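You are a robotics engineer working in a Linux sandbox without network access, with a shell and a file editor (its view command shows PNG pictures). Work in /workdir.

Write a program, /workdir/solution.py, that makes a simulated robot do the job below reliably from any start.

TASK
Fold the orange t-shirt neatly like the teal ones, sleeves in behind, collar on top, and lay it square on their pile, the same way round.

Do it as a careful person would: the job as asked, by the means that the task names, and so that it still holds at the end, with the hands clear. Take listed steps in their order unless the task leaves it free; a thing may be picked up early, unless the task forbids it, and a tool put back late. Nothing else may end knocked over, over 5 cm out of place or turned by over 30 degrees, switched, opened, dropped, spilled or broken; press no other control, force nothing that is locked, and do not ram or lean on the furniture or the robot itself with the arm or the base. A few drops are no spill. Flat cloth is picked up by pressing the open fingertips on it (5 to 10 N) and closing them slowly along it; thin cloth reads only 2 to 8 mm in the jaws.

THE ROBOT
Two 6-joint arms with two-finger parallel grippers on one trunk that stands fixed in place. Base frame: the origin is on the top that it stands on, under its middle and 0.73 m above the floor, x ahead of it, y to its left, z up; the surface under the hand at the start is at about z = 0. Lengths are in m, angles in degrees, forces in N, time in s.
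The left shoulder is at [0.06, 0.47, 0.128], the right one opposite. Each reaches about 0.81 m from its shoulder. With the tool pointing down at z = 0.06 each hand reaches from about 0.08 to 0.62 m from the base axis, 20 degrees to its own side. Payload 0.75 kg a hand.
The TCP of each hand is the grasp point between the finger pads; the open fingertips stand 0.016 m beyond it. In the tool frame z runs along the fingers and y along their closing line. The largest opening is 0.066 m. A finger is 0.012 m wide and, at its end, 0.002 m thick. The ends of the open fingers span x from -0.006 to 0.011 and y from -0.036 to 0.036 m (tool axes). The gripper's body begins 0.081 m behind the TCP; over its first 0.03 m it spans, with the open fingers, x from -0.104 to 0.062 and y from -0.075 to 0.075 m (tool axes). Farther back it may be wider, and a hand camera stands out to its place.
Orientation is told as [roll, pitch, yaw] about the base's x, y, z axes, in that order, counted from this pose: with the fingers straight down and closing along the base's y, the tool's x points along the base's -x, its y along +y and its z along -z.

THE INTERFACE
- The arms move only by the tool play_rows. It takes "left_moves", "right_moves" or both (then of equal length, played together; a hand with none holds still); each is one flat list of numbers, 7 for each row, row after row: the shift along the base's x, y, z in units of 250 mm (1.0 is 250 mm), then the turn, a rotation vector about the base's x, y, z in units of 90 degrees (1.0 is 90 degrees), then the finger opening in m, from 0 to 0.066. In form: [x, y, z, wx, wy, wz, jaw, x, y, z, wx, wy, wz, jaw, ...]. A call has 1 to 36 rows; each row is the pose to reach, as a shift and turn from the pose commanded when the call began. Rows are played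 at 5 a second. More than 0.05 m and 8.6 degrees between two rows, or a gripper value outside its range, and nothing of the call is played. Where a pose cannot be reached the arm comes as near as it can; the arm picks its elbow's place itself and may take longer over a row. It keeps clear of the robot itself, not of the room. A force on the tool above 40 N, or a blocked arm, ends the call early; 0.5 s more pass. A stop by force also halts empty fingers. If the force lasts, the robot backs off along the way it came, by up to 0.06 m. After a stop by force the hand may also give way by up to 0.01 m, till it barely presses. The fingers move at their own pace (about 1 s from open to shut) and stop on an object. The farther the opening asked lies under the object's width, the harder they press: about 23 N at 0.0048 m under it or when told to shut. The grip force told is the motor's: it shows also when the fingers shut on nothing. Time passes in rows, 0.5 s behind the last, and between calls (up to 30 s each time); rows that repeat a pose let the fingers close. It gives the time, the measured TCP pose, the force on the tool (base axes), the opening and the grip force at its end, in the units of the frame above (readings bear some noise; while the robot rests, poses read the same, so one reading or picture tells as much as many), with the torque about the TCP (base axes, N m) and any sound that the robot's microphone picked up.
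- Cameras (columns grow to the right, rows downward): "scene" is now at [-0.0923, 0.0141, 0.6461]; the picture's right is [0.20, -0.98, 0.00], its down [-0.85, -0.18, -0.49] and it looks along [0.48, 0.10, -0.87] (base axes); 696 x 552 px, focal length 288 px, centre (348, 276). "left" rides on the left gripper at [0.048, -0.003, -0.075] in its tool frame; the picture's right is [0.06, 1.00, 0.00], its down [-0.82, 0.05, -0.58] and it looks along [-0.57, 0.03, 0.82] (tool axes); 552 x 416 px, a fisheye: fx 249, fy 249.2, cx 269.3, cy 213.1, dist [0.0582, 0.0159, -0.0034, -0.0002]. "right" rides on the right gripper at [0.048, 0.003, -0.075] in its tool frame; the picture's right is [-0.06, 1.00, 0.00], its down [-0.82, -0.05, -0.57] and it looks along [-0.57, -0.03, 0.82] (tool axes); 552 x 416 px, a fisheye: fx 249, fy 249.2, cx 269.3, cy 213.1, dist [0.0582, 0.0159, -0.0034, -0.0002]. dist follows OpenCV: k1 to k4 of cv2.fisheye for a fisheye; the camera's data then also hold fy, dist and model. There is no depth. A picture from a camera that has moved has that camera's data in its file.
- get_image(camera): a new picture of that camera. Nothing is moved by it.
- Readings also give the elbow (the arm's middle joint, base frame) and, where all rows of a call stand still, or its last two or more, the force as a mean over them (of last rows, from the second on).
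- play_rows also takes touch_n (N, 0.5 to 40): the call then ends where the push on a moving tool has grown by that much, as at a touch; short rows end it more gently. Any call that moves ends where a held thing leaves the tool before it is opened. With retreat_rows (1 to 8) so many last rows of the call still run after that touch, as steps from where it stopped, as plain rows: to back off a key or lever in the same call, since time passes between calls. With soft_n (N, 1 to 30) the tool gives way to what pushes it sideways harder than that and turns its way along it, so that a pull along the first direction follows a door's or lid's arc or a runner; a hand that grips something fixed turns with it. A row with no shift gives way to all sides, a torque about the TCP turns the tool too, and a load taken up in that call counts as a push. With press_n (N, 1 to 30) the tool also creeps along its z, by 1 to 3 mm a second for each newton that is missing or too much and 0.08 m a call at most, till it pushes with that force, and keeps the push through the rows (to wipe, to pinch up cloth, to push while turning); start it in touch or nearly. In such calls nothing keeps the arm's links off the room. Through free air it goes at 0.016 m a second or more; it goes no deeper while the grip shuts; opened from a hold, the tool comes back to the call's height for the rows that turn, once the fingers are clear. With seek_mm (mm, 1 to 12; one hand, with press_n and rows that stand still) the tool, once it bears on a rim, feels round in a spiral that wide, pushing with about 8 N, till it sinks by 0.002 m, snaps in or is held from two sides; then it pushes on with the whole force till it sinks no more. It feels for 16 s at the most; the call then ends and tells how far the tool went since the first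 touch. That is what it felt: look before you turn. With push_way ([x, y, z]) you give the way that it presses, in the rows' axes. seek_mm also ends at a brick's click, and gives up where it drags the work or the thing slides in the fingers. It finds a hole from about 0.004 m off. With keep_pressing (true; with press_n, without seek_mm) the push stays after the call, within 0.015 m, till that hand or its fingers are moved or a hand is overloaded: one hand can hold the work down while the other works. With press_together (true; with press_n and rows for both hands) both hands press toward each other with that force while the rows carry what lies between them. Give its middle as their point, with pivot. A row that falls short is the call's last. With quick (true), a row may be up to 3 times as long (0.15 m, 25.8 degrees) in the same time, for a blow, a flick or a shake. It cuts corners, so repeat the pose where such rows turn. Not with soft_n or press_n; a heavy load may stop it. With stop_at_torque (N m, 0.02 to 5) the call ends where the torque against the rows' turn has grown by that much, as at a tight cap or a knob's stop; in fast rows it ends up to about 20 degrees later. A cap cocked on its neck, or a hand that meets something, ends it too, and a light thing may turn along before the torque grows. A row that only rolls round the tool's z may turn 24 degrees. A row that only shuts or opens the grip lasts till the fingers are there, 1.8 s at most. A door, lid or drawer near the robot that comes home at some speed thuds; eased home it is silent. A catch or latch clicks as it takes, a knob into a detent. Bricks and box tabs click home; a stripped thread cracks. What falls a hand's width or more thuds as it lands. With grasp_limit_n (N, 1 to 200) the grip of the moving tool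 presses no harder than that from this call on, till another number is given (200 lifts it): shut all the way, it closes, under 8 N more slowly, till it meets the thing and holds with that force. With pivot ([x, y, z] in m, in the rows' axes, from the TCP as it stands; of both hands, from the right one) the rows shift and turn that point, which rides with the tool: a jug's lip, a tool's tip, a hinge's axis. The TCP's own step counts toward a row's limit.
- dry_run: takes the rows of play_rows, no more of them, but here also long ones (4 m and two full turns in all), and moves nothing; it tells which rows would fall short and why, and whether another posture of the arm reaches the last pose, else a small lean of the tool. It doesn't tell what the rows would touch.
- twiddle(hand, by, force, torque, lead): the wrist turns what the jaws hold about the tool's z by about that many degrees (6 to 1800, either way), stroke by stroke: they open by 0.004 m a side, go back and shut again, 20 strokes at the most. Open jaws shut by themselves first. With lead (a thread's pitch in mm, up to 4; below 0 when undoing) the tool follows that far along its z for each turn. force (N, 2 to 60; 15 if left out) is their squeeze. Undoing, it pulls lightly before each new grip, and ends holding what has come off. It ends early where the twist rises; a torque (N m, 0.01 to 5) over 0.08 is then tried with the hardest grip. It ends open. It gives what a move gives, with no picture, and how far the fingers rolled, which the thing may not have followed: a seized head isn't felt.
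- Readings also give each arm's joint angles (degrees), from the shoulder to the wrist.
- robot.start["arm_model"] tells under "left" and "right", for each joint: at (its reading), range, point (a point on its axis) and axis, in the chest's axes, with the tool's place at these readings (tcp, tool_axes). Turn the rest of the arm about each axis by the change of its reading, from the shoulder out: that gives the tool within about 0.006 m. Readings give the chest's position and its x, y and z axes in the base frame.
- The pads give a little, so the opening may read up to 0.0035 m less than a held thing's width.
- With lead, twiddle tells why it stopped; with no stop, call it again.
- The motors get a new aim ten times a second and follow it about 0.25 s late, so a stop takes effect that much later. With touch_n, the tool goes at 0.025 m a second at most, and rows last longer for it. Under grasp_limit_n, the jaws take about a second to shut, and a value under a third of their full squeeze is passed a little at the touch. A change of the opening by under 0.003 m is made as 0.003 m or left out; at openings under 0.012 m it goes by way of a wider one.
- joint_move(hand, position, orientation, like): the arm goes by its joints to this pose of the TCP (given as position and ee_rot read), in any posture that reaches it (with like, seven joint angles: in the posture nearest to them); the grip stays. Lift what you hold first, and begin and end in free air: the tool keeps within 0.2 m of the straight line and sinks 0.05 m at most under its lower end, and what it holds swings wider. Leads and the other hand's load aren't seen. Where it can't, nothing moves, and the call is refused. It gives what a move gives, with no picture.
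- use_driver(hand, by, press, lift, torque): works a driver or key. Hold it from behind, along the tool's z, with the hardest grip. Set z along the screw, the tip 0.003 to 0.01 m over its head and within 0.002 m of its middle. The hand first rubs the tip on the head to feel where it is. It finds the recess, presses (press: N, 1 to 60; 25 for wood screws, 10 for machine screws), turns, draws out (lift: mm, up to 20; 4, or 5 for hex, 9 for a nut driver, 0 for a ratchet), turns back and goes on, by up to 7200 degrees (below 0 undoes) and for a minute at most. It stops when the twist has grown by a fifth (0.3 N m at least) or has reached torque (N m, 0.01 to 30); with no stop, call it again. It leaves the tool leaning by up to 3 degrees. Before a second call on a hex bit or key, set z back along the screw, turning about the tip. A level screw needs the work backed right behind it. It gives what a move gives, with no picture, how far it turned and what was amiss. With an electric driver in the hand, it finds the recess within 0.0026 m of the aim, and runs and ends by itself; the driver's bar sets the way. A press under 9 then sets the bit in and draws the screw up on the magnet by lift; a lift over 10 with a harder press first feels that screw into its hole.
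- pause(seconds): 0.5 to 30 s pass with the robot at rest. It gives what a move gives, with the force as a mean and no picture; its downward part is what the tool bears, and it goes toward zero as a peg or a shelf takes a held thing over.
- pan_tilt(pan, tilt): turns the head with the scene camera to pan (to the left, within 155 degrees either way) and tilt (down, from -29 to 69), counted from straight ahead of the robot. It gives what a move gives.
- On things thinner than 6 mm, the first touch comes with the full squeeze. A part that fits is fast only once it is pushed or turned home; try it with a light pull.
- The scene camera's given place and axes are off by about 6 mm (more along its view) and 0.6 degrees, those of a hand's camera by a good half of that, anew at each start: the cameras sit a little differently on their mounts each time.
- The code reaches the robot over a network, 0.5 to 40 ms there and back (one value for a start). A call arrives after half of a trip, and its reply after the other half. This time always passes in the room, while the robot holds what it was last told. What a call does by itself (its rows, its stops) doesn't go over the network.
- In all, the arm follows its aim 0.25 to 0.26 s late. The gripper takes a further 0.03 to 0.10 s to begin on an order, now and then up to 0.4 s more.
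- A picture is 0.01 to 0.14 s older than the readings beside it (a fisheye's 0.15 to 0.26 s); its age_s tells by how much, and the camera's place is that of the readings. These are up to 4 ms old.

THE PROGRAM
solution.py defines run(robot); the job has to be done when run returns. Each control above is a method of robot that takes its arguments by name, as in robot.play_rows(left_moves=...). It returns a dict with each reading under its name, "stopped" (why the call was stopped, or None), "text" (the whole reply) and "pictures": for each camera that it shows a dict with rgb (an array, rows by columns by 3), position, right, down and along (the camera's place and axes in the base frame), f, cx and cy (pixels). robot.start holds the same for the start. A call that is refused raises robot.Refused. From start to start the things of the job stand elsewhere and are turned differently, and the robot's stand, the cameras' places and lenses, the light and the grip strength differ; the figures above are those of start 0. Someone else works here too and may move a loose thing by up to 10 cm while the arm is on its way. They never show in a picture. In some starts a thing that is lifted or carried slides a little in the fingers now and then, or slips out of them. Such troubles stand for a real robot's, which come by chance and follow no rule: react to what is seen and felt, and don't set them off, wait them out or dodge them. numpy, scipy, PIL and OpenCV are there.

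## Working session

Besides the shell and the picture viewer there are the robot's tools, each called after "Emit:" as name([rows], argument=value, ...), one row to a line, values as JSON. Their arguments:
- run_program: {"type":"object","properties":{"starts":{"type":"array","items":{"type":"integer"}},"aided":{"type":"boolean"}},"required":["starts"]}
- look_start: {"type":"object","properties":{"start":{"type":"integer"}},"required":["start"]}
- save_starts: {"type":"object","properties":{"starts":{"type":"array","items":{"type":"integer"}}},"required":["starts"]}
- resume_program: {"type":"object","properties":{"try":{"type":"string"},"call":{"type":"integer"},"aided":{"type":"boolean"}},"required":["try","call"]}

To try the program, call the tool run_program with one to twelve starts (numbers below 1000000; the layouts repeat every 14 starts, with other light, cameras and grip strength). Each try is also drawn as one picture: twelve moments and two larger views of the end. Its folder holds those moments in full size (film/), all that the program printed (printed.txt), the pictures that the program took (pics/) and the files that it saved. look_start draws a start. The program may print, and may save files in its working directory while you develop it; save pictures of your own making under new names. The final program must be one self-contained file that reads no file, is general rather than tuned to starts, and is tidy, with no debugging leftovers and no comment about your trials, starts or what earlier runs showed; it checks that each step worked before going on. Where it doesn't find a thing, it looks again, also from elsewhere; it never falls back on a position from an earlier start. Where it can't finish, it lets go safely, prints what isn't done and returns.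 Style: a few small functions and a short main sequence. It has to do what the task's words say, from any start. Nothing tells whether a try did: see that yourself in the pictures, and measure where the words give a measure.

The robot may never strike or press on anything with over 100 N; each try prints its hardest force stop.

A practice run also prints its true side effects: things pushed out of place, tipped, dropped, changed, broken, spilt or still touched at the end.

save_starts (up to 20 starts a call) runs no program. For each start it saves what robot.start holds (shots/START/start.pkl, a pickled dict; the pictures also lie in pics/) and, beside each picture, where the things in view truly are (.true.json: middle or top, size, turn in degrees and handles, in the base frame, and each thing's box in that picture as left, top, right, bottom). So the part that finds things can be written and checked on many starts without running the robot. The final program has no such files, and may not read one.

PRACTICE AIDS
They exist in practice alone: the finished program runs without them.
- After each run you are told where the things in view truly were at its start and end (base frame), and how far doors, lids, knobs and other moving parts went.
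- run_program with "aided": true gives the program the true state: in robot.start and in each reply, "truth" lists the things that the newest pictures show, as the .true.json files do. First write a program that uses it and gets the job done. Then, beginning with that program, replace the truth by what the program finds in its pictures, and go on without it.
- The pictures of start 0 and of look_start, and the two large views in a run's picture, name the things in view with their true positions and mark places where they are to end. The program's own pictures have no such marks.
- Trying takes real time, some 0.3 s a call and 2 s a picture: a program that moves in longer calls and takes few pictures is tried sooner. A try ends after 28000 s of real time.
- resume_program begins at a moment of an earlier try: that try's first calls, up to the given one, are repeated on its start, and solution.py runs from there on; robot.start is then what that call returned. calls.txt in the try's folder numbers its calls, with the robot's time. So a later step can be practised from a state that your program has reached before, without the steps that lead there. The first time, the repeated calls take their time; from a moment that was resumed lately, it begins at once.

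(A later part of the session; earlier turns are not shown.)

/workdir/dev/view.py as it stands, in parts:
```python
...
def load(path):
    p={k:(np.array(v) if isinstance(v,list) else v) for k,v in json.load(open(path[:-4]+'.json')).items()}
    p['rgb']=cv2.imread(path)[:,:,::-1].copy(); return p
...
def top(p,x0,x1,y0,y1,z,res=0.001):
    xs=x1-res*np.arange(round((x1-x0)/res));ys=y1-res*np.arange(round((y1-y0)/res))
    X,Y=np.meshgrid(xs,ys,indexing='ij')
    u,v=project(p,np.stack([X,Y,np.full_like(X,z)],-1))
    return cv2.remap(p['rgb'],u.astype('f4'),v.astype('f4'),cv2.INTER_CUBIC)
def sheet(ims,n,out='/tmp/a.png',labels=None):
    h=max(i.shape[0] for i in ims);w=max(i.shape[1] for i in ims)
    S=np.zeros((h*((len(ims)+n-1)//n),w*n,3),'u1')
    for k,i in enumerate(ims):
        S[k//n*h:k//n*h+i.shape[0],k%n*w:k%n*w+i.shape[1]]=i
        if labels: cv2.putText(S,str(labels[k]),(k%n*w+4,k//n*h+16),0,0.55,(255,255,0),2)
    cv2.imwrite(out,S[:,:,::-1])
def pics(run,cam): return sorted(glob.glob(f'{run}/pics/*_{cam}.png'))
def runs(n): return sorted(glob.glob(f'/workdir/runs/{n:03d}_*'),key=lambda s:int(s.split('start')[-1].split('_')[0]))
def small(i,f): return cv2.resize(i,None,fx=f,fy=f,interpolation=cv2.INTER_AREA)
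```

View /tmp/a.png

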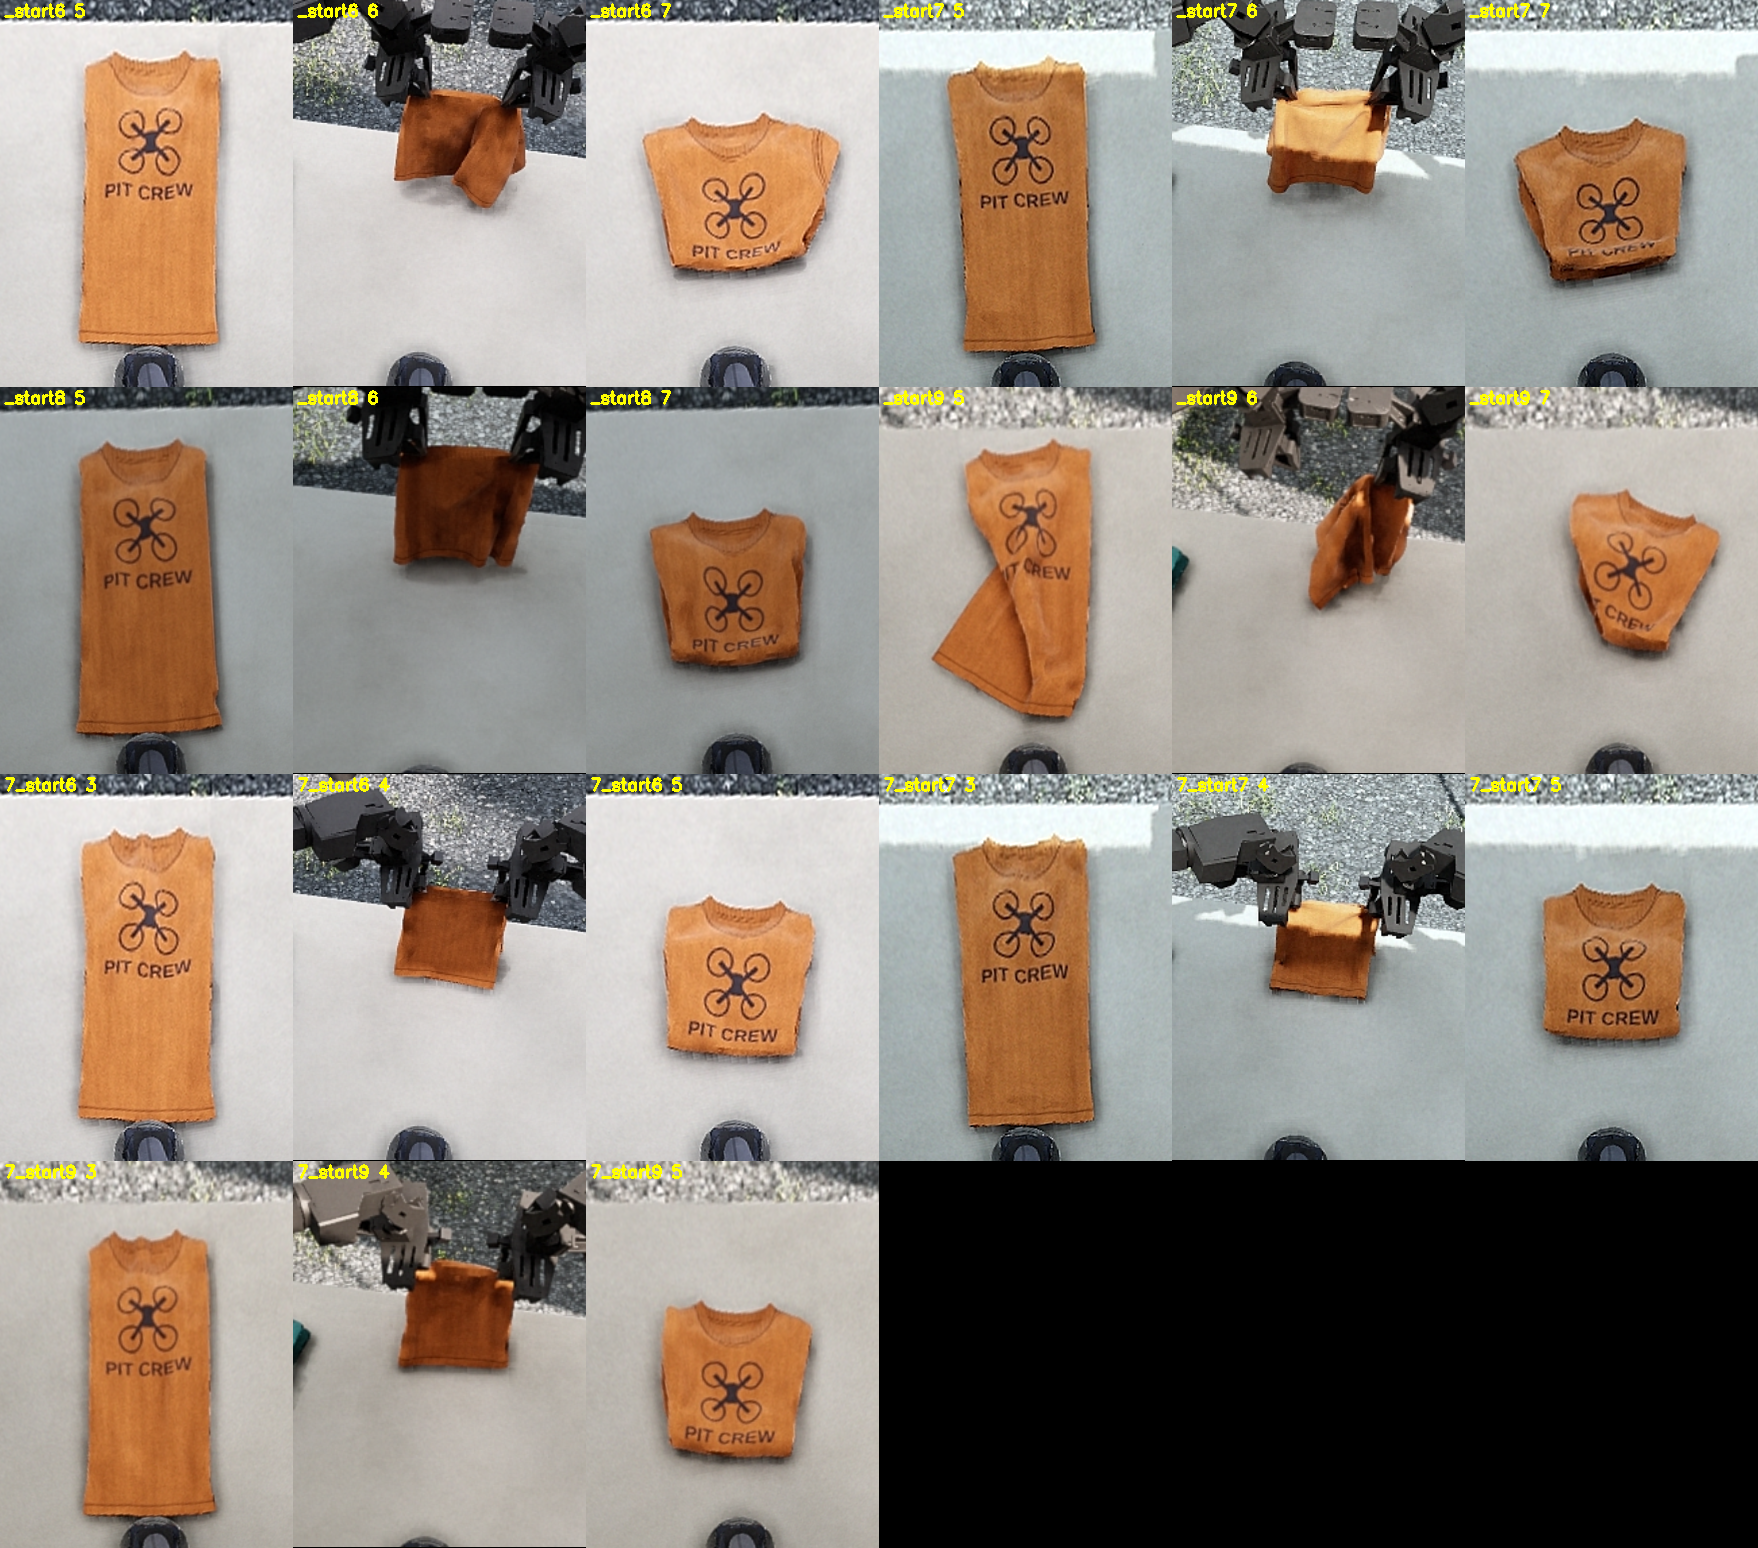

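```bash
cd /workdir; for r in runs/007_*; do echo $r; grep -E "^(press|shut|laid)" $r/log.txt | tail -3 | cut -c1-175; done
python3 - <<'E'
import sys;sys.path.insert(0,'dev')
from view import *
ims=[];L=[]
for r in runs(7):
    if r[-1] not in '679' and r[-2:] not in('t1','t2','t5'): continue
    ps=pics(r,'scene');pl=pics(r,'left')
    ims+=[small(load(pl[i])['rgb'],0.62) for i in (-3,-2)]+[cv2.resize(load(ps[i])['rgb'][110:330,150:442],(342,258)) for i in (-4,-3,-1)];L+=[r[-7:]]*5
sheet(ims,5,labels=L)
E
```

```text
runs/007_start0
press t=79.0 l tip=[227, 258, 4] cmd=[226, 260, -8] rot=[-1.4, -1.3, -7.5] F=[1.0, -1.1, 10.3] T=[-0.09, 0.16, 0.02] gap=0.06 gf=0.0
shut t=82.0 l tip=[225, 260, 5] cmd=[226, 260, -1] rot=[-0.8, -0.6, -7.0] F=[1.6, -1.7, 3.6] T=[-0.26, -0.09, 0.06] gap=0.0075 gf=12.1
laid t=87.6 l tip=[333, 497, 67] cmd=[336, 499, 60] rot=[-46.3, 0.0, -18.4] F=[-6.2, -4.1, 0.6] T=[0.1, -0.11, 0.14] gap=0.007 gf=11.0
runs/007_start1
press t=70.2 l tip=[355, 192, 7] cmd=[352, 195, -8] rot=[-1.6, -1.2, 34.2] F=[0.0, 0.6, 13.4] T=[-0.23, 0.06, -0.03] gap=0.0609 gf=0.0
shut t=73.1 l tip=[354, 193, 9] cmd=[352, 195, -1] rot=[-1.3, -1.1, 34.2] F=[0.5, -1.3, 10.0] T=[-0.31, -0.17, -0.01] gap=0.0075 gf=29.4
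laid t=79.1 l tip=[281, 467, 69] cmd=[280, 466, 60] rot=[-45.6, -0.8, 21.7] F=[2.3, -0.7, 2.7] T=[0.15, -0.04, 0.16] gap=0.0071 gf=27.7
runs/007_start10
press t=73.2 l tip=[231, 100, 7] cmd=[230, 101, -8] rot=[-1.0, 0.3, 104.5] F=[-0.5, 0.2, 15.7] T=[0.17, -0.32, 0.07] gap=0.0595 gf=0.1
shut t=76.2 l tip=[230, 104, 4] cmd=[230, 101, -1] rot=[-0.9, -1.2, 104.5] F=[-0.3, 2.6, 4.2] T=[-0.2, -0.1, -0.01] gap=0.007 gf=12.3
laid t=80.5 l tip=[214, 237, 6] cmd=[214, 237, 6] rot=[-6.0, 4.2, 103.6] F=[-3.0, 3.4, 3.1] T=[-0.16, -0.07, -0.01] gap=0.0068 gf=11.7
runs/007_start2
press t=72.4 l tip=[225, 189, 8] cmd=[223, 192, -8] rot=[-2.0, -0.7, 24.0] F=[-1.1, 1.0, 17.6] T=[-0.17, -0.06, 0.01] gap=0.0595 gf=0.0
shut t=75.3 l tip=[224, 190, 8] cmd=[223, 192, -1] rot=[-1.5, -0.7, 24.0] F=[0.5, -1.7, 11.2] T=[-0.27, -0.23, -0.02] gap=0.008 gf=15.8
laid t=81.5 l tip=[286, 453, 66] cmd=[291, 456, 60] rot=[-46.4, 0.4, -5.5] F=[-5.2, -4.6, 0.6] T=[-0.2, 0.13, -0.05] gap=0.007 gf=12.7
runs/007_start3
press t=72.9 l tip=[411, 290, 7] cmd=[408, 290, -8] rot=[-1.2, -1.2, 21.0] F=[-0.2, 0.3, 13.2] T=[-0.17, 0.18, -0.07] gap=0.0593 gf=0.0
shut t=75.9 l tip=[408, 288, 7] cmd=[408, 290, -1] rot=[-1.1, -0.8, 20.9] F=[0.6, -1.3, 7.5] T=[-0.25, -0.19, 0.01] gap=0.007 gf=13.2
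laid t=81.4 l tip=[412, 541, 64] cmd=[414, 545, 60] rot=[-45.8, 0.2, 7.9] F=[-5.6, -5.4, 1.0] T=[0.16, -0.09, 0.22] gap=0.0051 gf=33.4
runs/007_start5
press t=73.4 l tip=[373, 200, 10] cmd=[369, 202, -8] rot=[-1.9, -1.1, 33.6] F=[0.2, -0.2, 15.2] T=[-0.16, 0.02, 0.0] gap=0.0604 gf=0.0
shut t=76.3 l tip=[372, 199, 12] cmd=[369, 202, -1] rot=[-2.0, -1.1, 33.9] F=[4.1, -3.2, 12.9] T=[-0.34, -0.11, 0.01] gap=0.011 gf=32.4
laid t=82.2 l tip=[358, 463, 69] cmd=[357, 464, 60] rot=[-45.7, -0.3, 12.0] F=[-0.1, -1.5, 2.6] T=[0.14, -0.02, 0.25] gap=0.0103 gf=30.7
runs/007_start6
press t=67.9 l tip=[412, 67, 175] cmd=[263, -82, -8] rot=[-11.9, 0.6, 124.2] F=[2.9, -3.1, 4.5] T=[0.12, 0.2, -0.01] gap=0.0601 gf=0.1
shut t=70.9 l tip=[412, 67, 178] cmd=[263, -82, -1] rot=[-12.0, 0.4, 124.3] F=[-9.4, 13.0, -6.5] T=[-0.16, -0.1, -0.05] gap=0.0 gf=25.8
laid t=75.2 l tip=[371, 234, 191] cmd=[281, 494, 60] rot=[-10.9, 2.0, 124.2] F=[6.1, -5.2, 3.0] T=[0.15, 0.09, 0.07] gap=0.0 gf=25.9
runs/007_start7
press t=70.5 l tip=[463, 77, 124] cmd=[306, -86, -8] rot=[-10.2, 1.7, 123.8] F=[4.9, -3.5, -0.1] T=[-0.05, -0.04, 0.0] gap=0.0598 gf=0.1
shut t=73.4 l tip=[464, 76, 139] cmd=[306, -86, -1] rot=[-10.2, 2.6, 123.7] F=[-3.8, 4.3, -3.7] T=[-0.1, -0.13, 0.01] gap=0.0 gf=17.9
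laid t=82.8 l tip=[439, 648, 215] cmd=[286, 492, 60] rot=[-24.4, -17.3, -54.0] F=[-8.8, -5.6, -3.6] T=[-0.12, 0.12, -0.06] gap=0.0 gf=17.0
runs/007_start8
press t=74.0 l tip=[328, 234, 8] cmd=[326, 236, -8] rot=[-1.7, -1.4, 2.4] F=[0.7, 1.4, 16.6] T=[-0.23, 0.21, -0.09] gap=0.0586 gf=0.0
shut t=76.9 l tip=[327, 233, 9] cmd=[326, 236, -1] rot=[-1.7, -1.1, 2.4] F=[0.0, -1.6, 10.6] T=[-0.27, -0.13, 0.04] gap=0.0118 gf=20.5
laid t=82.5 l tip=[355, 500, 64] cmd=[359, 502, 60] rot=[-61.0, 0.4, -3.3] F=[-6.2, -4.6, 1.3] T=[0.18, -0.06, 0.14] gap=0.0101 gf=16.0
runs/007_start9
press t=67.9 l tip=[403, 112, 119] cmd=[258, -76, -8] rot=[-14.5, -0.7, -122.0] F=[10.4, -11.1, 1.9] T=[0.06, 0.17, 0.02] gap=0.06 gf=0.1
shut t=70.8 l tip=[403, 112, 132] cmd=[258, -76, -1] rot=[-14.0, -0.5, -122.1] F=[-3.8, 3.5, -4.1] T=[-0.11, -0.12, 0.0] gap=0.0 gf=22.9
laid t=76.2 l tip=[427, 301, 216] cmd=[320, 465, 60] rot=[9.0, 45.1, 166.4] F=[5.5, -2.3, 1.2] T=[0.06, 0.14, -0.03] gap=0.0 gf=23.1
```

View /tmp/a.png

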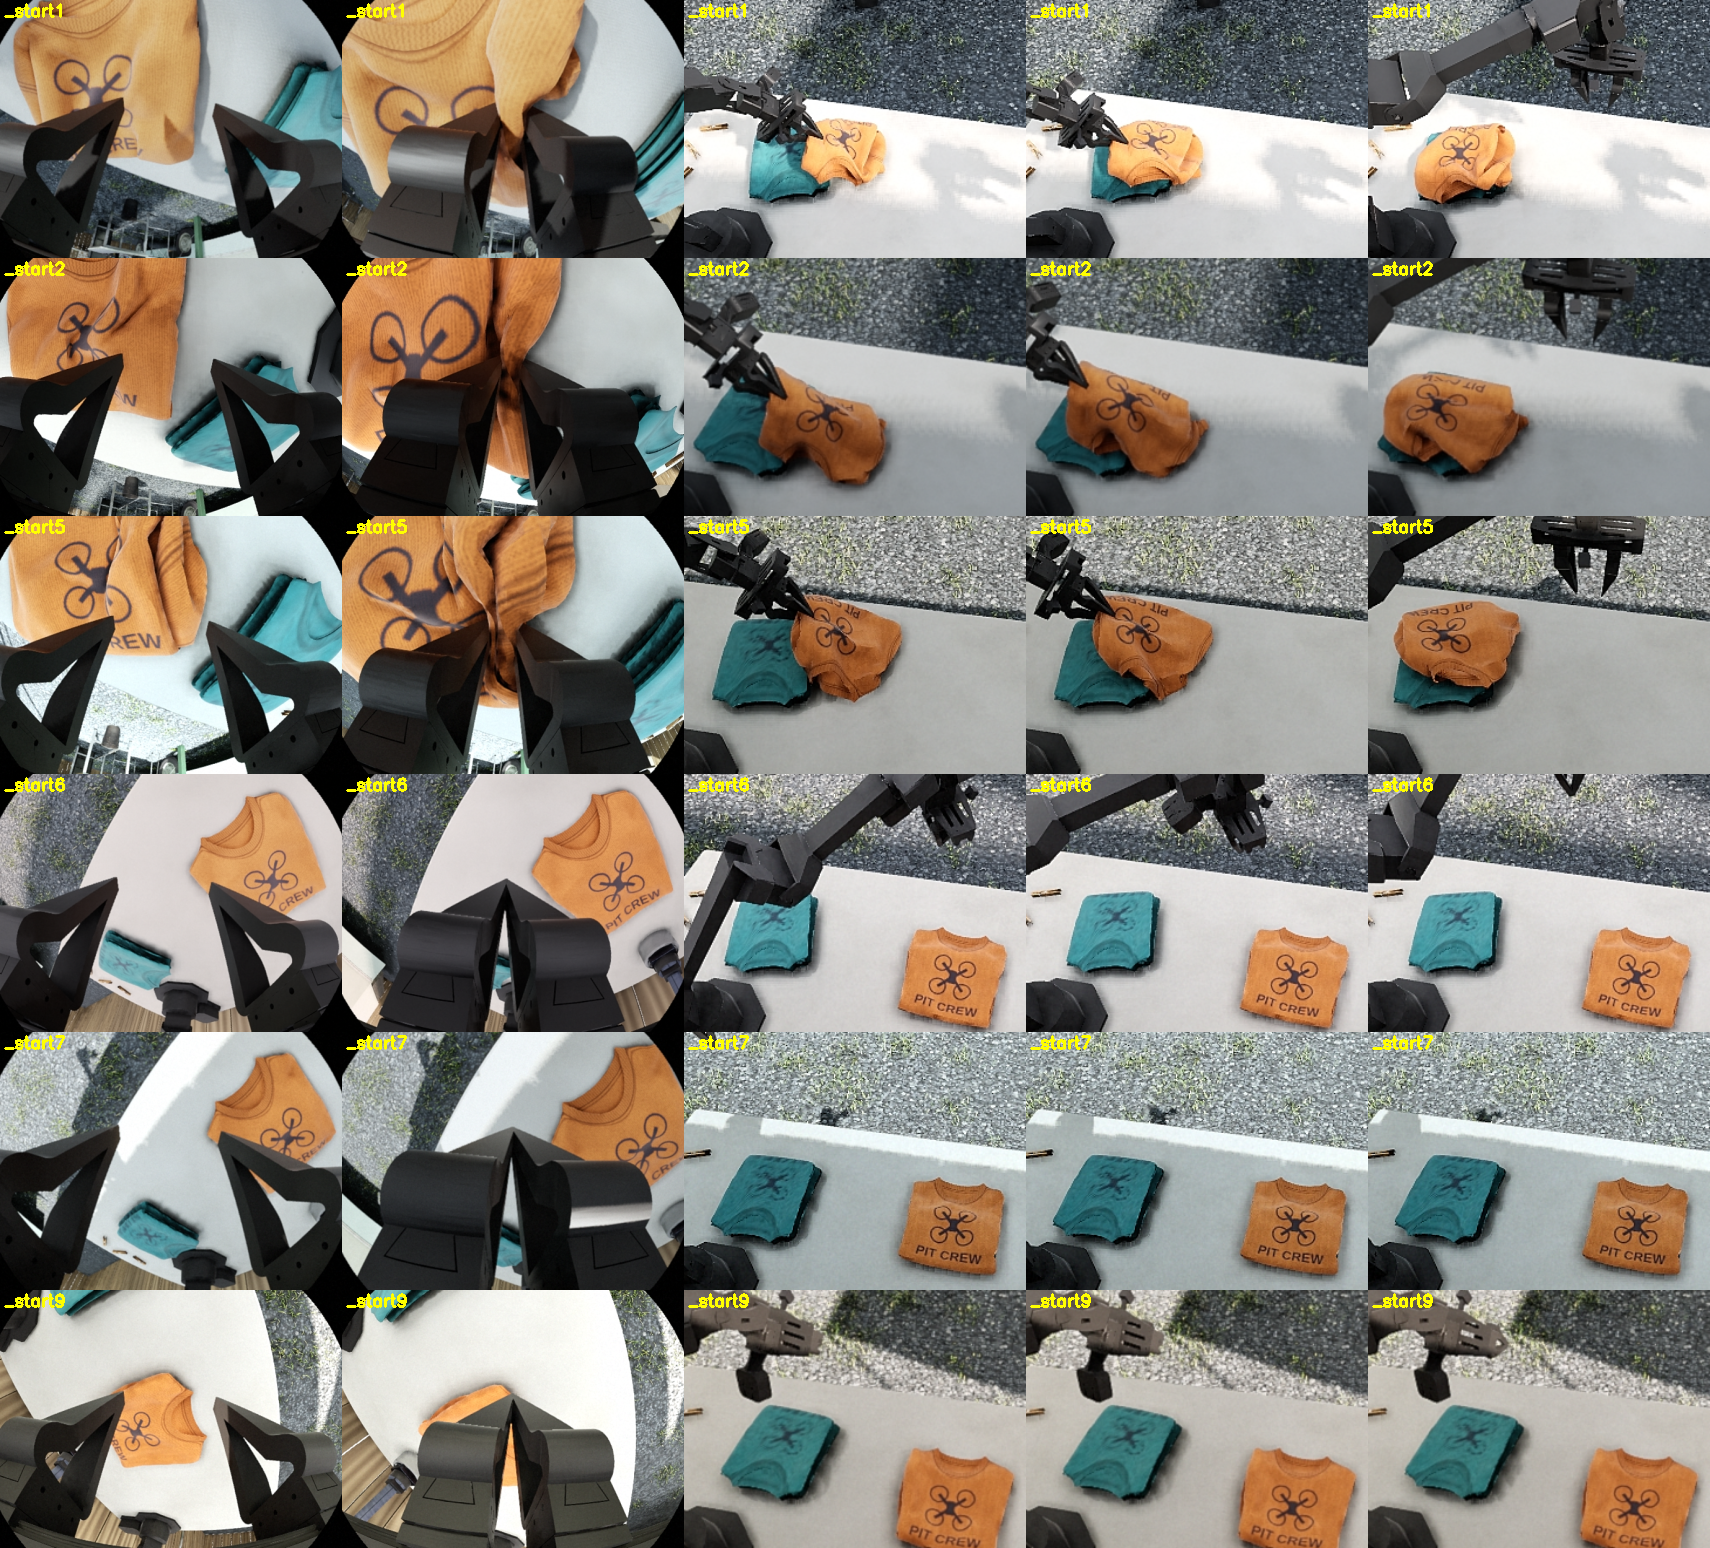

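```bash
cd /workdir; grep -B2 -H '!!' runs/00[5-7]_*/log.txt | grep -A0 -B2 -iE "left the|slip|force" | cut -c1-260 | head -70; python3 - <<'E'
import pickle,pprint
s=pickle.load(open('shots/0/start.pkl','rb'))
pprint.pprint(s['arm_model'],width=200,compact=True); print(s['text']); print(s.keys())
E
```

```text
runs/006_start7/log.txt-shut t=53.6 l tip=[273, 55, 9] cmd=[273, 55, 9] rot=[-0.3, -27.2, -86.8] F=[0.2, 0.6, 3.6] T=[0.05, 0.02, -0.05] gap=0.0157 gf=0.1
runs/006_start7/log.txt-shut t=53.6 r tip=[282, -46, 11] cmd=[282, -46, 11] rot=[-1.1, -27.7, 93.2] F=[-0.2, 0.4, 6.5] T=[-0.16, 0.16, 0.14] gap=0.0157 gf=0.0
runs/006_start7/log.txt:   !! stopped in row 6 (right hand): the held thing left the tool; the commanded pose is now the measured one ['stopped in row 6 (right hand): the held thing left the tool; the commanded pose is now the measured one']
--
runs/007_start10/log.txt-shut t=76.2 l tip=[230, 104, 4] cmd=[230, 101, -1] rot=[-0.9, -1.2, 104.5] F=[-0.3, 2.6, 4.2] T=[-0.2, -0.1, -0.01] gap=0.007 gf=12.3
runs/007_start10/log.txt-laid t=80.5 l tip=[214, 237, 6] cmd=[214, 237, 6] rot=[-6.0, 4.2, 103.6] F=[-3.0, 3.4, 3.1] T=[-0.16, -0.07, -0.01] gap=0.0068 gf=11.7
runs/007_start10/log.txt:   !! stopped in row 7 (left hand): the force on the tool passed its limit at 54 N (the readings are from after the stop); the commanded pose is now the measured one ['stops so far: 1, the hardest at 54 N', 'stopped in row 7 (left hand
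{'left': {'at': [52.16, 18.34, 0.0, 69.35, 0.05, 93.1, 52.09],
          'axis': [[0.0, 0.0, -1.0], [0.7898, 0.6134, 0.0], [0.0, 0.0, 0.0], [0.7898, 0.6134, 0.0], [-0.6129, 0.7891, -0.0402], [0.7898, 0.6134, -0.0008], [0.0091, -0.0104, 0.9999]],
          'point': [[0.06, 0.47, -0.048], [0.06, 0.47, 0.0], [0.06, 0.47, 0.0], [0.1526, 0.3508, 0.2661], [0.2752, 0.193, 0.2741], [0.3365, 0.1141, 0.2781], [0.3355, 0.1152, 0.1734]],
          'range': [[-175.0, 175.0], [-104.0, 70.0], [0.0, 0.0], [2.0, 178.0], [-175.0, 175.0], [-105.0, 126.0], [-175.0, 175.0]],
          'slides': [False, False, False, False, False, False, False],
          'tcp': [0.3347, 0.1161, 0.0784],
          'tool_axes': [[-1.0, 0.0005, 0.0083], [0.0006, 0.9999, 0.0104], [-0.0083, 0.0104, -0.9999]]},
 'right': {'at': [52.51, 20.07, 0.0, 66.71, 0.08, 94.02, 52.46],
           'axis': [[0.0, 0.0, 1.0], [-0.7934, 0.6087, 0.0], [0.0, 0.0, 0.0], [-0.7934, 0.6087, 0.0], [0.6077, 0.7922, 0.0562], [-0.7935, 0.6086, 0.0015], [-0.0096, -0.0102, -0.9999]],
           'point': [[0.06, -0.47, -0.048], [0.06, -0.47, 0.0], [0.06, -0.47, 0.0], [0.1567, -0.344, 0.2614], [0.2782, -0.1855, 0.2726], [0.339, -0.1063, 0.2783], [0.338, -0.1074, 0.1735]],
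           'range': [[-175.0, 175.0], [-104.0, 70.0], [0.0, 0.0], [2.0, 178.0], [-175.0, 175.0], [-105.0, 126.0], [-175.0, 175.0]],
           'slides': [False, False, False, False, False, False, False],
           'tcp': [0.3372, -0.1083, 0.0785],
           'tool_axes': [[-1.0, -0.0001, 0.0088], [-0.0002, 0.9999, -0.0102], [-0.0088, -0.0102, -0.9999]]}}
t: 0.0
left_position: [0.3346, 0.116, 0.2064]
left_ee_rot: [0.6, 0.5, 0.0]
left_ft_force: [0.2, -0.2, -0.3]
left_ft_torque: [0.04, -0.02, 0.0]
left_finger_gap: 0.066
left_grasp_force: 0.0
left_joint angles: [52.2, 18.3, 0.0, 69.4, 0.0, 93.1, 52.1]
left_elbow: [0.1529, 0.3508, 0.3941]
right_position: [0.3375, -0.1083, 0.2066]
right_ee_rot: [-0.6, 0.5, 0.0]
right_ft_force: [0.8, -0.2, -0.3]
right_ft_torque: [-0.03, -0.02, 0.01]
right_finger_gap: 0.066
right_grasp_force: 0.1
right_joint angles: [52.5, 20.1, 0.0, 66.7, 0.1, 94.0, 52.5]
right_elbow: [0.157, -0.3442, 0.389]
chest position: [-0.0, -0.0001, 0.1281]
chest axes: [[1.0, 0.0, 0.0], [0.0, 1.0, 0.0], [0.0, 0.0, 1.0]]
head pan, tilt: [11.8, 60.3]
dict_keys(['stopped', 'text', 't', 'left_position', 'left_ee_rot', 'left_ft_force', 'left_ft_torque', 'left_finger_gap', 'left_grasp_force', 'left_joint angles', 'left_elbow', 'right_position', 'right_ee_rot', 'right_ft_force', 'right_ft_torque', 'right_finger_gap', 'right_grasp_force', 'right_joint angles', 'right_elbow', 'chest position', 'chest axes', 'head pan, tilt', 'pictures', 'arm_model'])
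```

```bash
cd /workdir; grep -h '!!' runs/00[5-7]_*/log.txt | cut -c1-330 | sed 's/[0-9.-]\+/N/g' | sort | uniq -c | sort -rn | head -20; ls runs/007_start0; head -30 runs/007_start0/calls.txt | cut -c1-200
```

```text
      5    !! None ['left hand out of reach, approached as far as the arm can: row N (row N: joint N at its end (N is at the shoulder); short by N m and N degrees)']
      1    !! stopped in row N (right hand): the held thing left the tool; the commanded pose is now the measured one ['stopped in row N (right hand): the held thing left the tool; the commanded pose is now the measured one']
      1    !! stopped in row N (left hand): the force on the tool passed its limit at N N (the readings are from after the stop); the commanded pose is now the measured one ['stops so far: N, the hardest at N N', 'stopped in row N (left hand): the force on the tool passed its limit at N N (the readings are from after the stop); the c
calls.txt
film
film.png
log.txt
pics
printed.txt
solution.py
1 1.1 s pan_tilt
2 1.1 s get_image
3 3.3 s play_rows
4 3.3 s get_image
5 3.4 s get_image
6 5.4 s play_rows
7 7.9 s play_rows
8 10.3 s play_rows
9 13.0 s play_rows
10 19.4 s play_rows
11 22.3 s play_rows
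12 22.3 s get_image
13 24.8 s play_rows
14 24.9 s get_image
15 24.9 s get_image
16 26.4 s play_rows
17 28.9 s play_rows
18 31.4 s play_rows
19 33.9 s play_rows
20 36.1 s play_rows
21 39.2 s play_rows
22 39.2 s get_image
23 42.6 s play_rows
24 42.6 s get_image
25 42.6 s get_image
26 44.4 s play_rows
27 47.2 s play_rows
28 50.4 s play_rows
29 50.4 s get_image
30 54.2 s play_rows
```

```bash
cd /workdir; cat > dev/ik.py <<'E'
import numpy as np
from scipy.spatial.transform import Rotation as Rot
def rot(r,p,y): return Rot.from_euler('xyz',[r,p,y],degrees=True)
def ik(h,tcp,R):
    s=1 if h=='left' else -1
    d=np.array(tcp)+R.apply([0,0,0.2])-[0.06,0.47*s,0.128]; L=np.linalg.norm(d)
    az=np.degrees(np.arctan2(d[1],d[0])); el=np.degrees(np.arcsin(d[2]/L))
    a=np.degrees(np.arccos(np.clip((L*L+0.3**2-0.3059**2)/(2*L*0.3),-1,1)))
    b=np.degrees(np.arccos(np.clip((L*L+0.3059**2-0.3**2)/(2*L*0.3059),-1,1)))
    F=rot(0,-(el-a),az)
    T=F.inv()*R*rot(0,90,0)
    q5,q6,q7=T.as_euler('XYX',degrees=True)
    return dict(L=L,q1=-s*az,q2=el+b,q4=a+b,q5=q5,q6=q6,q7=q7)
if __name__=='__main__':
    print(ik('left',[0.3346,0.116,0.2064],rot(.6,.5,0)));print(ik('right',[0.3375,-0.1083,0.2066],rot(-.6,.5,0)))
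    for x,z,p in ((0.45,.18,-25),(0.32,.16,-25),(0.24,.11,-20),(0.14,.05,-10)):
        for y in (90,-90): print(x,y,{k:round(v,2) for k,v in ik('left',[x,0.06,z],rot(0,p,0)*rot(-18,0,0)*rot(0,0,y)).items()})
E
python3 dev/ik.py | sed 's/np.float64//g'; grep -B3 '!!' runs/007_start6/log.txt | cut -c1-250 | head -30
```

```text
{'L': (0.5297792759420322), 'q1': (52.18693131058446), 'q2': (60.42131476058741), 'q4': (58.06259714303246), 'q5': (-0.027176070628331297), 'q6': (93.1392648825051), 'q7': (-52.1856166855271)}
{'L': (0.5365927963609305), 'q1': (52.490486496230126), 'q2': (58.65821234928589), 'q4': (55.34879439433115), 'q5': (0.03134996528345276), 'q6': (94.0898102591099), 'q7': (52.489891383691905)}
0.45 90 {'L': (0.52), 'q1': (48.36), 'q2': (56.78), 'q4': (62.81), 'q5': (6.73), 'q6': (54.14), 'q7': (-136.83)}
0.45 -90 {'L': (0.52), 'q1': (48.36), 'q2': (56.78), 'q4': (62.81), 'q5': (6.73), 'q6': (54.14), 'q7': (43.17)}
0.32 90 {'L': (0.44), 'q1': (62.71), 'q2': (70.2), 'q4': (86.34), 'q5': (17.11), 'q6': (47.12), 'q7': (-157.4)}
0.32 -90 {'L': (0.44), 'q1': (62.71), 'q2': (70.2), 'q4': (86.34), 'q5': (17.11), 'q6': (47.12), 'q7': (22.6)}
0.24 90 {'L': (0.4), 'q1': (71.73), 'q2': (71.68), 'q4': (97.29), 'q5': (18.46), 'q6': (42.03), 'q7': (-169.86)}
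0.24 -90 {'L': (0.4), 'q1': (71.73), 'q2': (71.68), 'q4': (97.29), 'q5': (18.46), 'q6': (42.03), 'q7': (10.14)}
0.14 90 {'L': (0.37), 'q1': (82.32), 'q2': (69.16), 'q4': (105.22), 'q5': (12.24), 'q6': (35.25), 'q7': (-179.58)}
0.14 -90 {'L': (0.37), 'q1': (82.32), 'q2': (69.16), 'q4': (105.22), 'q5': (12.24), 'q6': (35.25), 'q7': (0.42)}
up t=45.1 r tip=[439, -58, 158] cmd=[440, -55, 180] rot=[23.9, 13.3, -83.1] F=[0.4, 0.6, -3.0] T=[-0.01, 0.09, 0.02] gap=0.0068 gf=19.9
down t=47.4 l tip=[218, 66, 97] cmd=[110, 64, 25] rot=[-21.2, 14.2, 84.2] F=[1.7, -7.9, -0.4] T=[0.22, 0.04, 0.06] gap=0.0043 gf=6.9
down t=47.4 r tip=[213, -58, 94] cmd=[110, -56, 25] rot=[20.8, 13.8, -83.8] F=[2.4, 8.4, 0.2] T=[-0.18, -0.04, -0.06] gap=0.0068 gf=19.8
   !! None ['left hand out of reach, approached as far as the arm can: row 9 (row 9: joint 6 at its end (1 is at the shoulder); short by 0.01 m and 0.0 degrees)']
--
turned t=59.9 l tip=[461, 164, 80] cmd=[363, 164, 0] rot=[-15.8, -0.5, -80.3] F=[-11.3, 7.6, -1.9] T=[-0.15, -0.13, 0.03] gap=0.0659 gf=0.1
{'name': 'orange t-shirt', 'centre': [0.259, 0.0, 0.013], 'corners': [[0.161, 0.098, 0.021], [0.156, -0.087, 0.014], [0.359, -0.11, 0.013], [0.372, 0.096, 0.009]], 'top_z': 0.036, 'own_corners': [[0.301, 0.048, 0.001], [0.311, -0.045, 0.001], [0.321,
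press t=67.9 l tip=[412, 67, 175] cmd=[263, -82, -8] rot=[-11.9, 0.6, 124.2] F=[2.9, -3.1, 4.5] T=[0.12, 0.2, -0.01] gap=0.0601 gf=0.1
   !! None ['left hand out of reach, approached as far as the arm can: row 3 (row 3: joint 6 at its end (1 is at the shoulder); short by 0.013 m and 1.0 degrees)']
```

Emit:
save_starts(starts=[14,15,16,17,18,19,20,21,22,23,24,25,26,27,28,29,30,31,32,33])

```text
shots/14: start.pkl, pics/000_scene.true.json, pics/000_right.true.json, pics/000_left.true.json
shots/15: start.pkl, pics/000_scene.true.json, pics/000_right.true.json, pics/000_left.true.json
shots/16: start.pkl, pics/000_scene.true.json, pics/000_right.true.json, pics/000_left.true.json
shots/17: start.pkl, pics/000_scene.true.json, pics/000_right.true.json, pics/000_left.true.json
shots/18: start.pkl, pics/000_scene.true.json, pics/000_right.true.json, pics/000_left.true.json
shots/19: start.pkl, pics/000_scene.true.json, pics/000_right.true.json, pics/000_left.true.json
shots/20: start.pkl, pics/000_scene.true.json, pics/000_right.true.json, pics/000_left.true.json
shots/21: start.pkl, pics/000_scene.true.json, pics/000_right.true.json, pics/000_left.true.json
shots/22: start.pkl, pics/000_scene.true.json, pics/000_right.true.json, pics/000_left.true.json
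shots/23: start.pkl, pics/000_scene.true.json, pics/000_right.true.json, pics/000_left.true.json
shots/24: start.pkl, pics/000_scene.true.json, pics/000_right.true.json, pics/000_left.true.json
shots/25: start.pkl, pics/000_scene.true.json, pics/000_right.true.json, pics/000_left.true.json
shots/26: start.pkl, pics/000_scene.true.json, pics/000_right.true.json, pics/000_left.true.json
shots/27: start.pkl, pics/000_scene.true.json, pics/000_right.true.json, pics/000_left.true.json
shots/28: start.pkl, pics/000_scene.true.json, pics/000_right.true.json, pics/000_left.true.json
shots/29: start.pkl, pics/000_scene.true.json, pics/000_right.true.json, pics/000_left.true.json
shots/30: start.pkl, pics/000_scene.true.json, pics/000_right.true.json, pics/000_left.true.json
shots/31: start.pkl, pics/000_scene.true.json, pics/000_right.true.json, pics/000_left.true.json
shots/32: start.pkl, pics/000_scene.true.json, pics/000_right.true.json, pics/000_left.true.json
shots/33: start.pkl, pics/000_scene.true.json, pics/000_right.true.json, pics/000_left.true.json
```

```bash
cd /workdir; python3 - <<'E'
import sys;sys.path.insert(0,'dev')
from view import *
ims=[];L=[]
for k in range(34):
    p=load(f'shots/{k}/pics/000_scene.png')
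    t=json.load(open(f'shots/{k}/pics/000_scene.true.json'))['things']
    print(k,np.round(p['position'],3),round(p['f']),p['rgb'].shape[:2],[ (x['centre'][:2],x.get('yaw')) for x in t[:2]])
    ims.append(top(p,-0.05,0.6,-0.4,0.6,0.01,0.0035));L.append(k)
sheet(ims,6,labels=L)
E
```

```text
0 [-0.092  0.014  0.646] 288 (552, 696) [([0.291, 0.0], None), ([0.311, 0.426], 71.0)]
1 [-0.086  0.007  0.651] 265 (552, 696) [([0.291, 0.0], None), ([0.305, 0.4], 111.0)]
2 [-0.091 -0.01   0.647] 322 (552, 696) [([0.291, 0.0], None), ([0.283, 0.381], 84.0)]
3 [-0.092  0.016  0.647] 332 (552, 696) [([0.291, 0.0], None), ([0.388, 0.432], 97.0)]
4 [-0.102 -0.021  0.64 ] 341 (552, 696) [([0.291, -0.1], None), ([0.268, 0.3], 113.0)]
5 [-0.084  0.001  0.653] 320 (552, 696) [([0.291, 0.0], None), ([0.33, 0.392], 101.0)]
6 [-0.096 -0.016  0.643] 278 (552, 696) [([0.291, 0.0], None), ([0.298, 0.426], 104.0)]
7 [-0.091  0.014  0.648] 286 (552, 696) [([0.291, 0.0], None), ([0.286, 0.418], 90.0)]
8 [-0.101  0.012  0.638] 342 (552, 696) [([0.291, 0.0], None), ([0.354, 0.435], 86.0)]
9 [-0.092  0.007  0.646] 308 (552, 696) [([0.291, 0.0], None), ([0.312, 0.388], 84.0)]
10 [-0.085  0.014  0.654] 272 (552, 696) [([0.291, 0.0], None), ([0.342, 0.417], 98.0)]
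11 [-0.097  0.015  0.642] 289 (552, 696) [([0.291, 0.0], None), ([0.365, 0.432], 73.0)]
12 [-0.089 -0.006  0.648] 344 (552, 696) [([0.291, 0.0], None), ([0.311, 0.4], 72.0)]
13 [-0.092 -0.007  0.645] 308 (552, 696) [([0.291, 0.0], None), ([0.356, 0.444], 73.0)]
14 [-0.097 -0.009  0.641] 260 (552, 696) [([0.291, 0.0], None), ([0.311, 0.426], 71.0)]
15 [-0.091 -0.001  0.646] 267 (552, 696) [([0.291, 0.0], None), ([0.305, 0.4], 111.0)]
16 [-0.099 -0.016  0.641] 291 (552, 696) [([0.291, 0.0], None), ([0.283, 0.381], 84.0)]
17 [-0.092 -0.006  0.645] 328 (552, 696) [([0.291, 0.0], None), ([0.388, 0.432], 97.0)]
18 [-0.096 -0.026  0.646] 321 (552, 696) [([0.291, -0.1], None), ([0.268, 0.3], 113.0)]
19 [-0.084 -0.006  0.653] 263 (552, 696) [([0.291, 0.0], None), ([0.33, 0.392], 101.0)]
20 [-0.091  0.006  0.646] 278 (552, 696) [([0.291, 0.0], None), ([0.298, 0.426], 104.0)]
21 [-0.104 -0.015  0.637] 271 (552, 696) [([0.291, 0.0], None), ([0.286, 0.418], 90.0)]
22 [-0.09  -0.015  0.648] 260 (552, 696) [([0.291, 0.0], None), ([0.354, 0.435], 86.0)]
23 [-0.096 -0.011  0.642] 318 (552, 696) [([0.291, 0.0], None), ([0.312, 0.388], 84.0)]
24 [-0.086 -0.006  0.652] 277 (552, 696) [([0.291, 0.0], None), ([0.342, 0.417], 98.0)]
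25 [-0.093  0.003  0.644] 349 (552, 696) [([0.291, 0.0], None), ([0.365, 0.432], 73.0)]
26 [-0.089  0.003  0.648] 355 (552, 696) [([0.291, 0.0], None), ([0.311, 0.4], 72.0)]
27 [-0.094 -0.004  0.643] 292 (552, 696) [([0.291, 0.0], None), ([0.356, 0.444], 73.0)]
28 [-0.092 -0.013  0.646] 325 (552, 696) [([0.291, 0.0], None), ([0.311, 0.426], 71.0)]
29 [-0.084 -0.     0.653] 272 (552, 696) [([0.291, 0.0], None), ([0.305, 0.4], 111.0)]
30 [-0.099  0.016  0.641] 265 (552, 696) [([0.291, 0.0], None), ([0.283, 0.381], 84.0)]
31 [-0.098  0.01   0.64 ] 316 (552, 696) [([0.291, 0.0], None), ([0.388, 0.432], 97.0)]
32 [-0.088 -0.01   0.65 ] 360 (552, 696) [([0.291, -0.1], None), ([0.268, 0.3], 113.0)]
33 [-0.098  0.014  0.641] 293 (552, 696) [([0.291, 0.0], None), ([0.33, 0.392], 101.0)]
```

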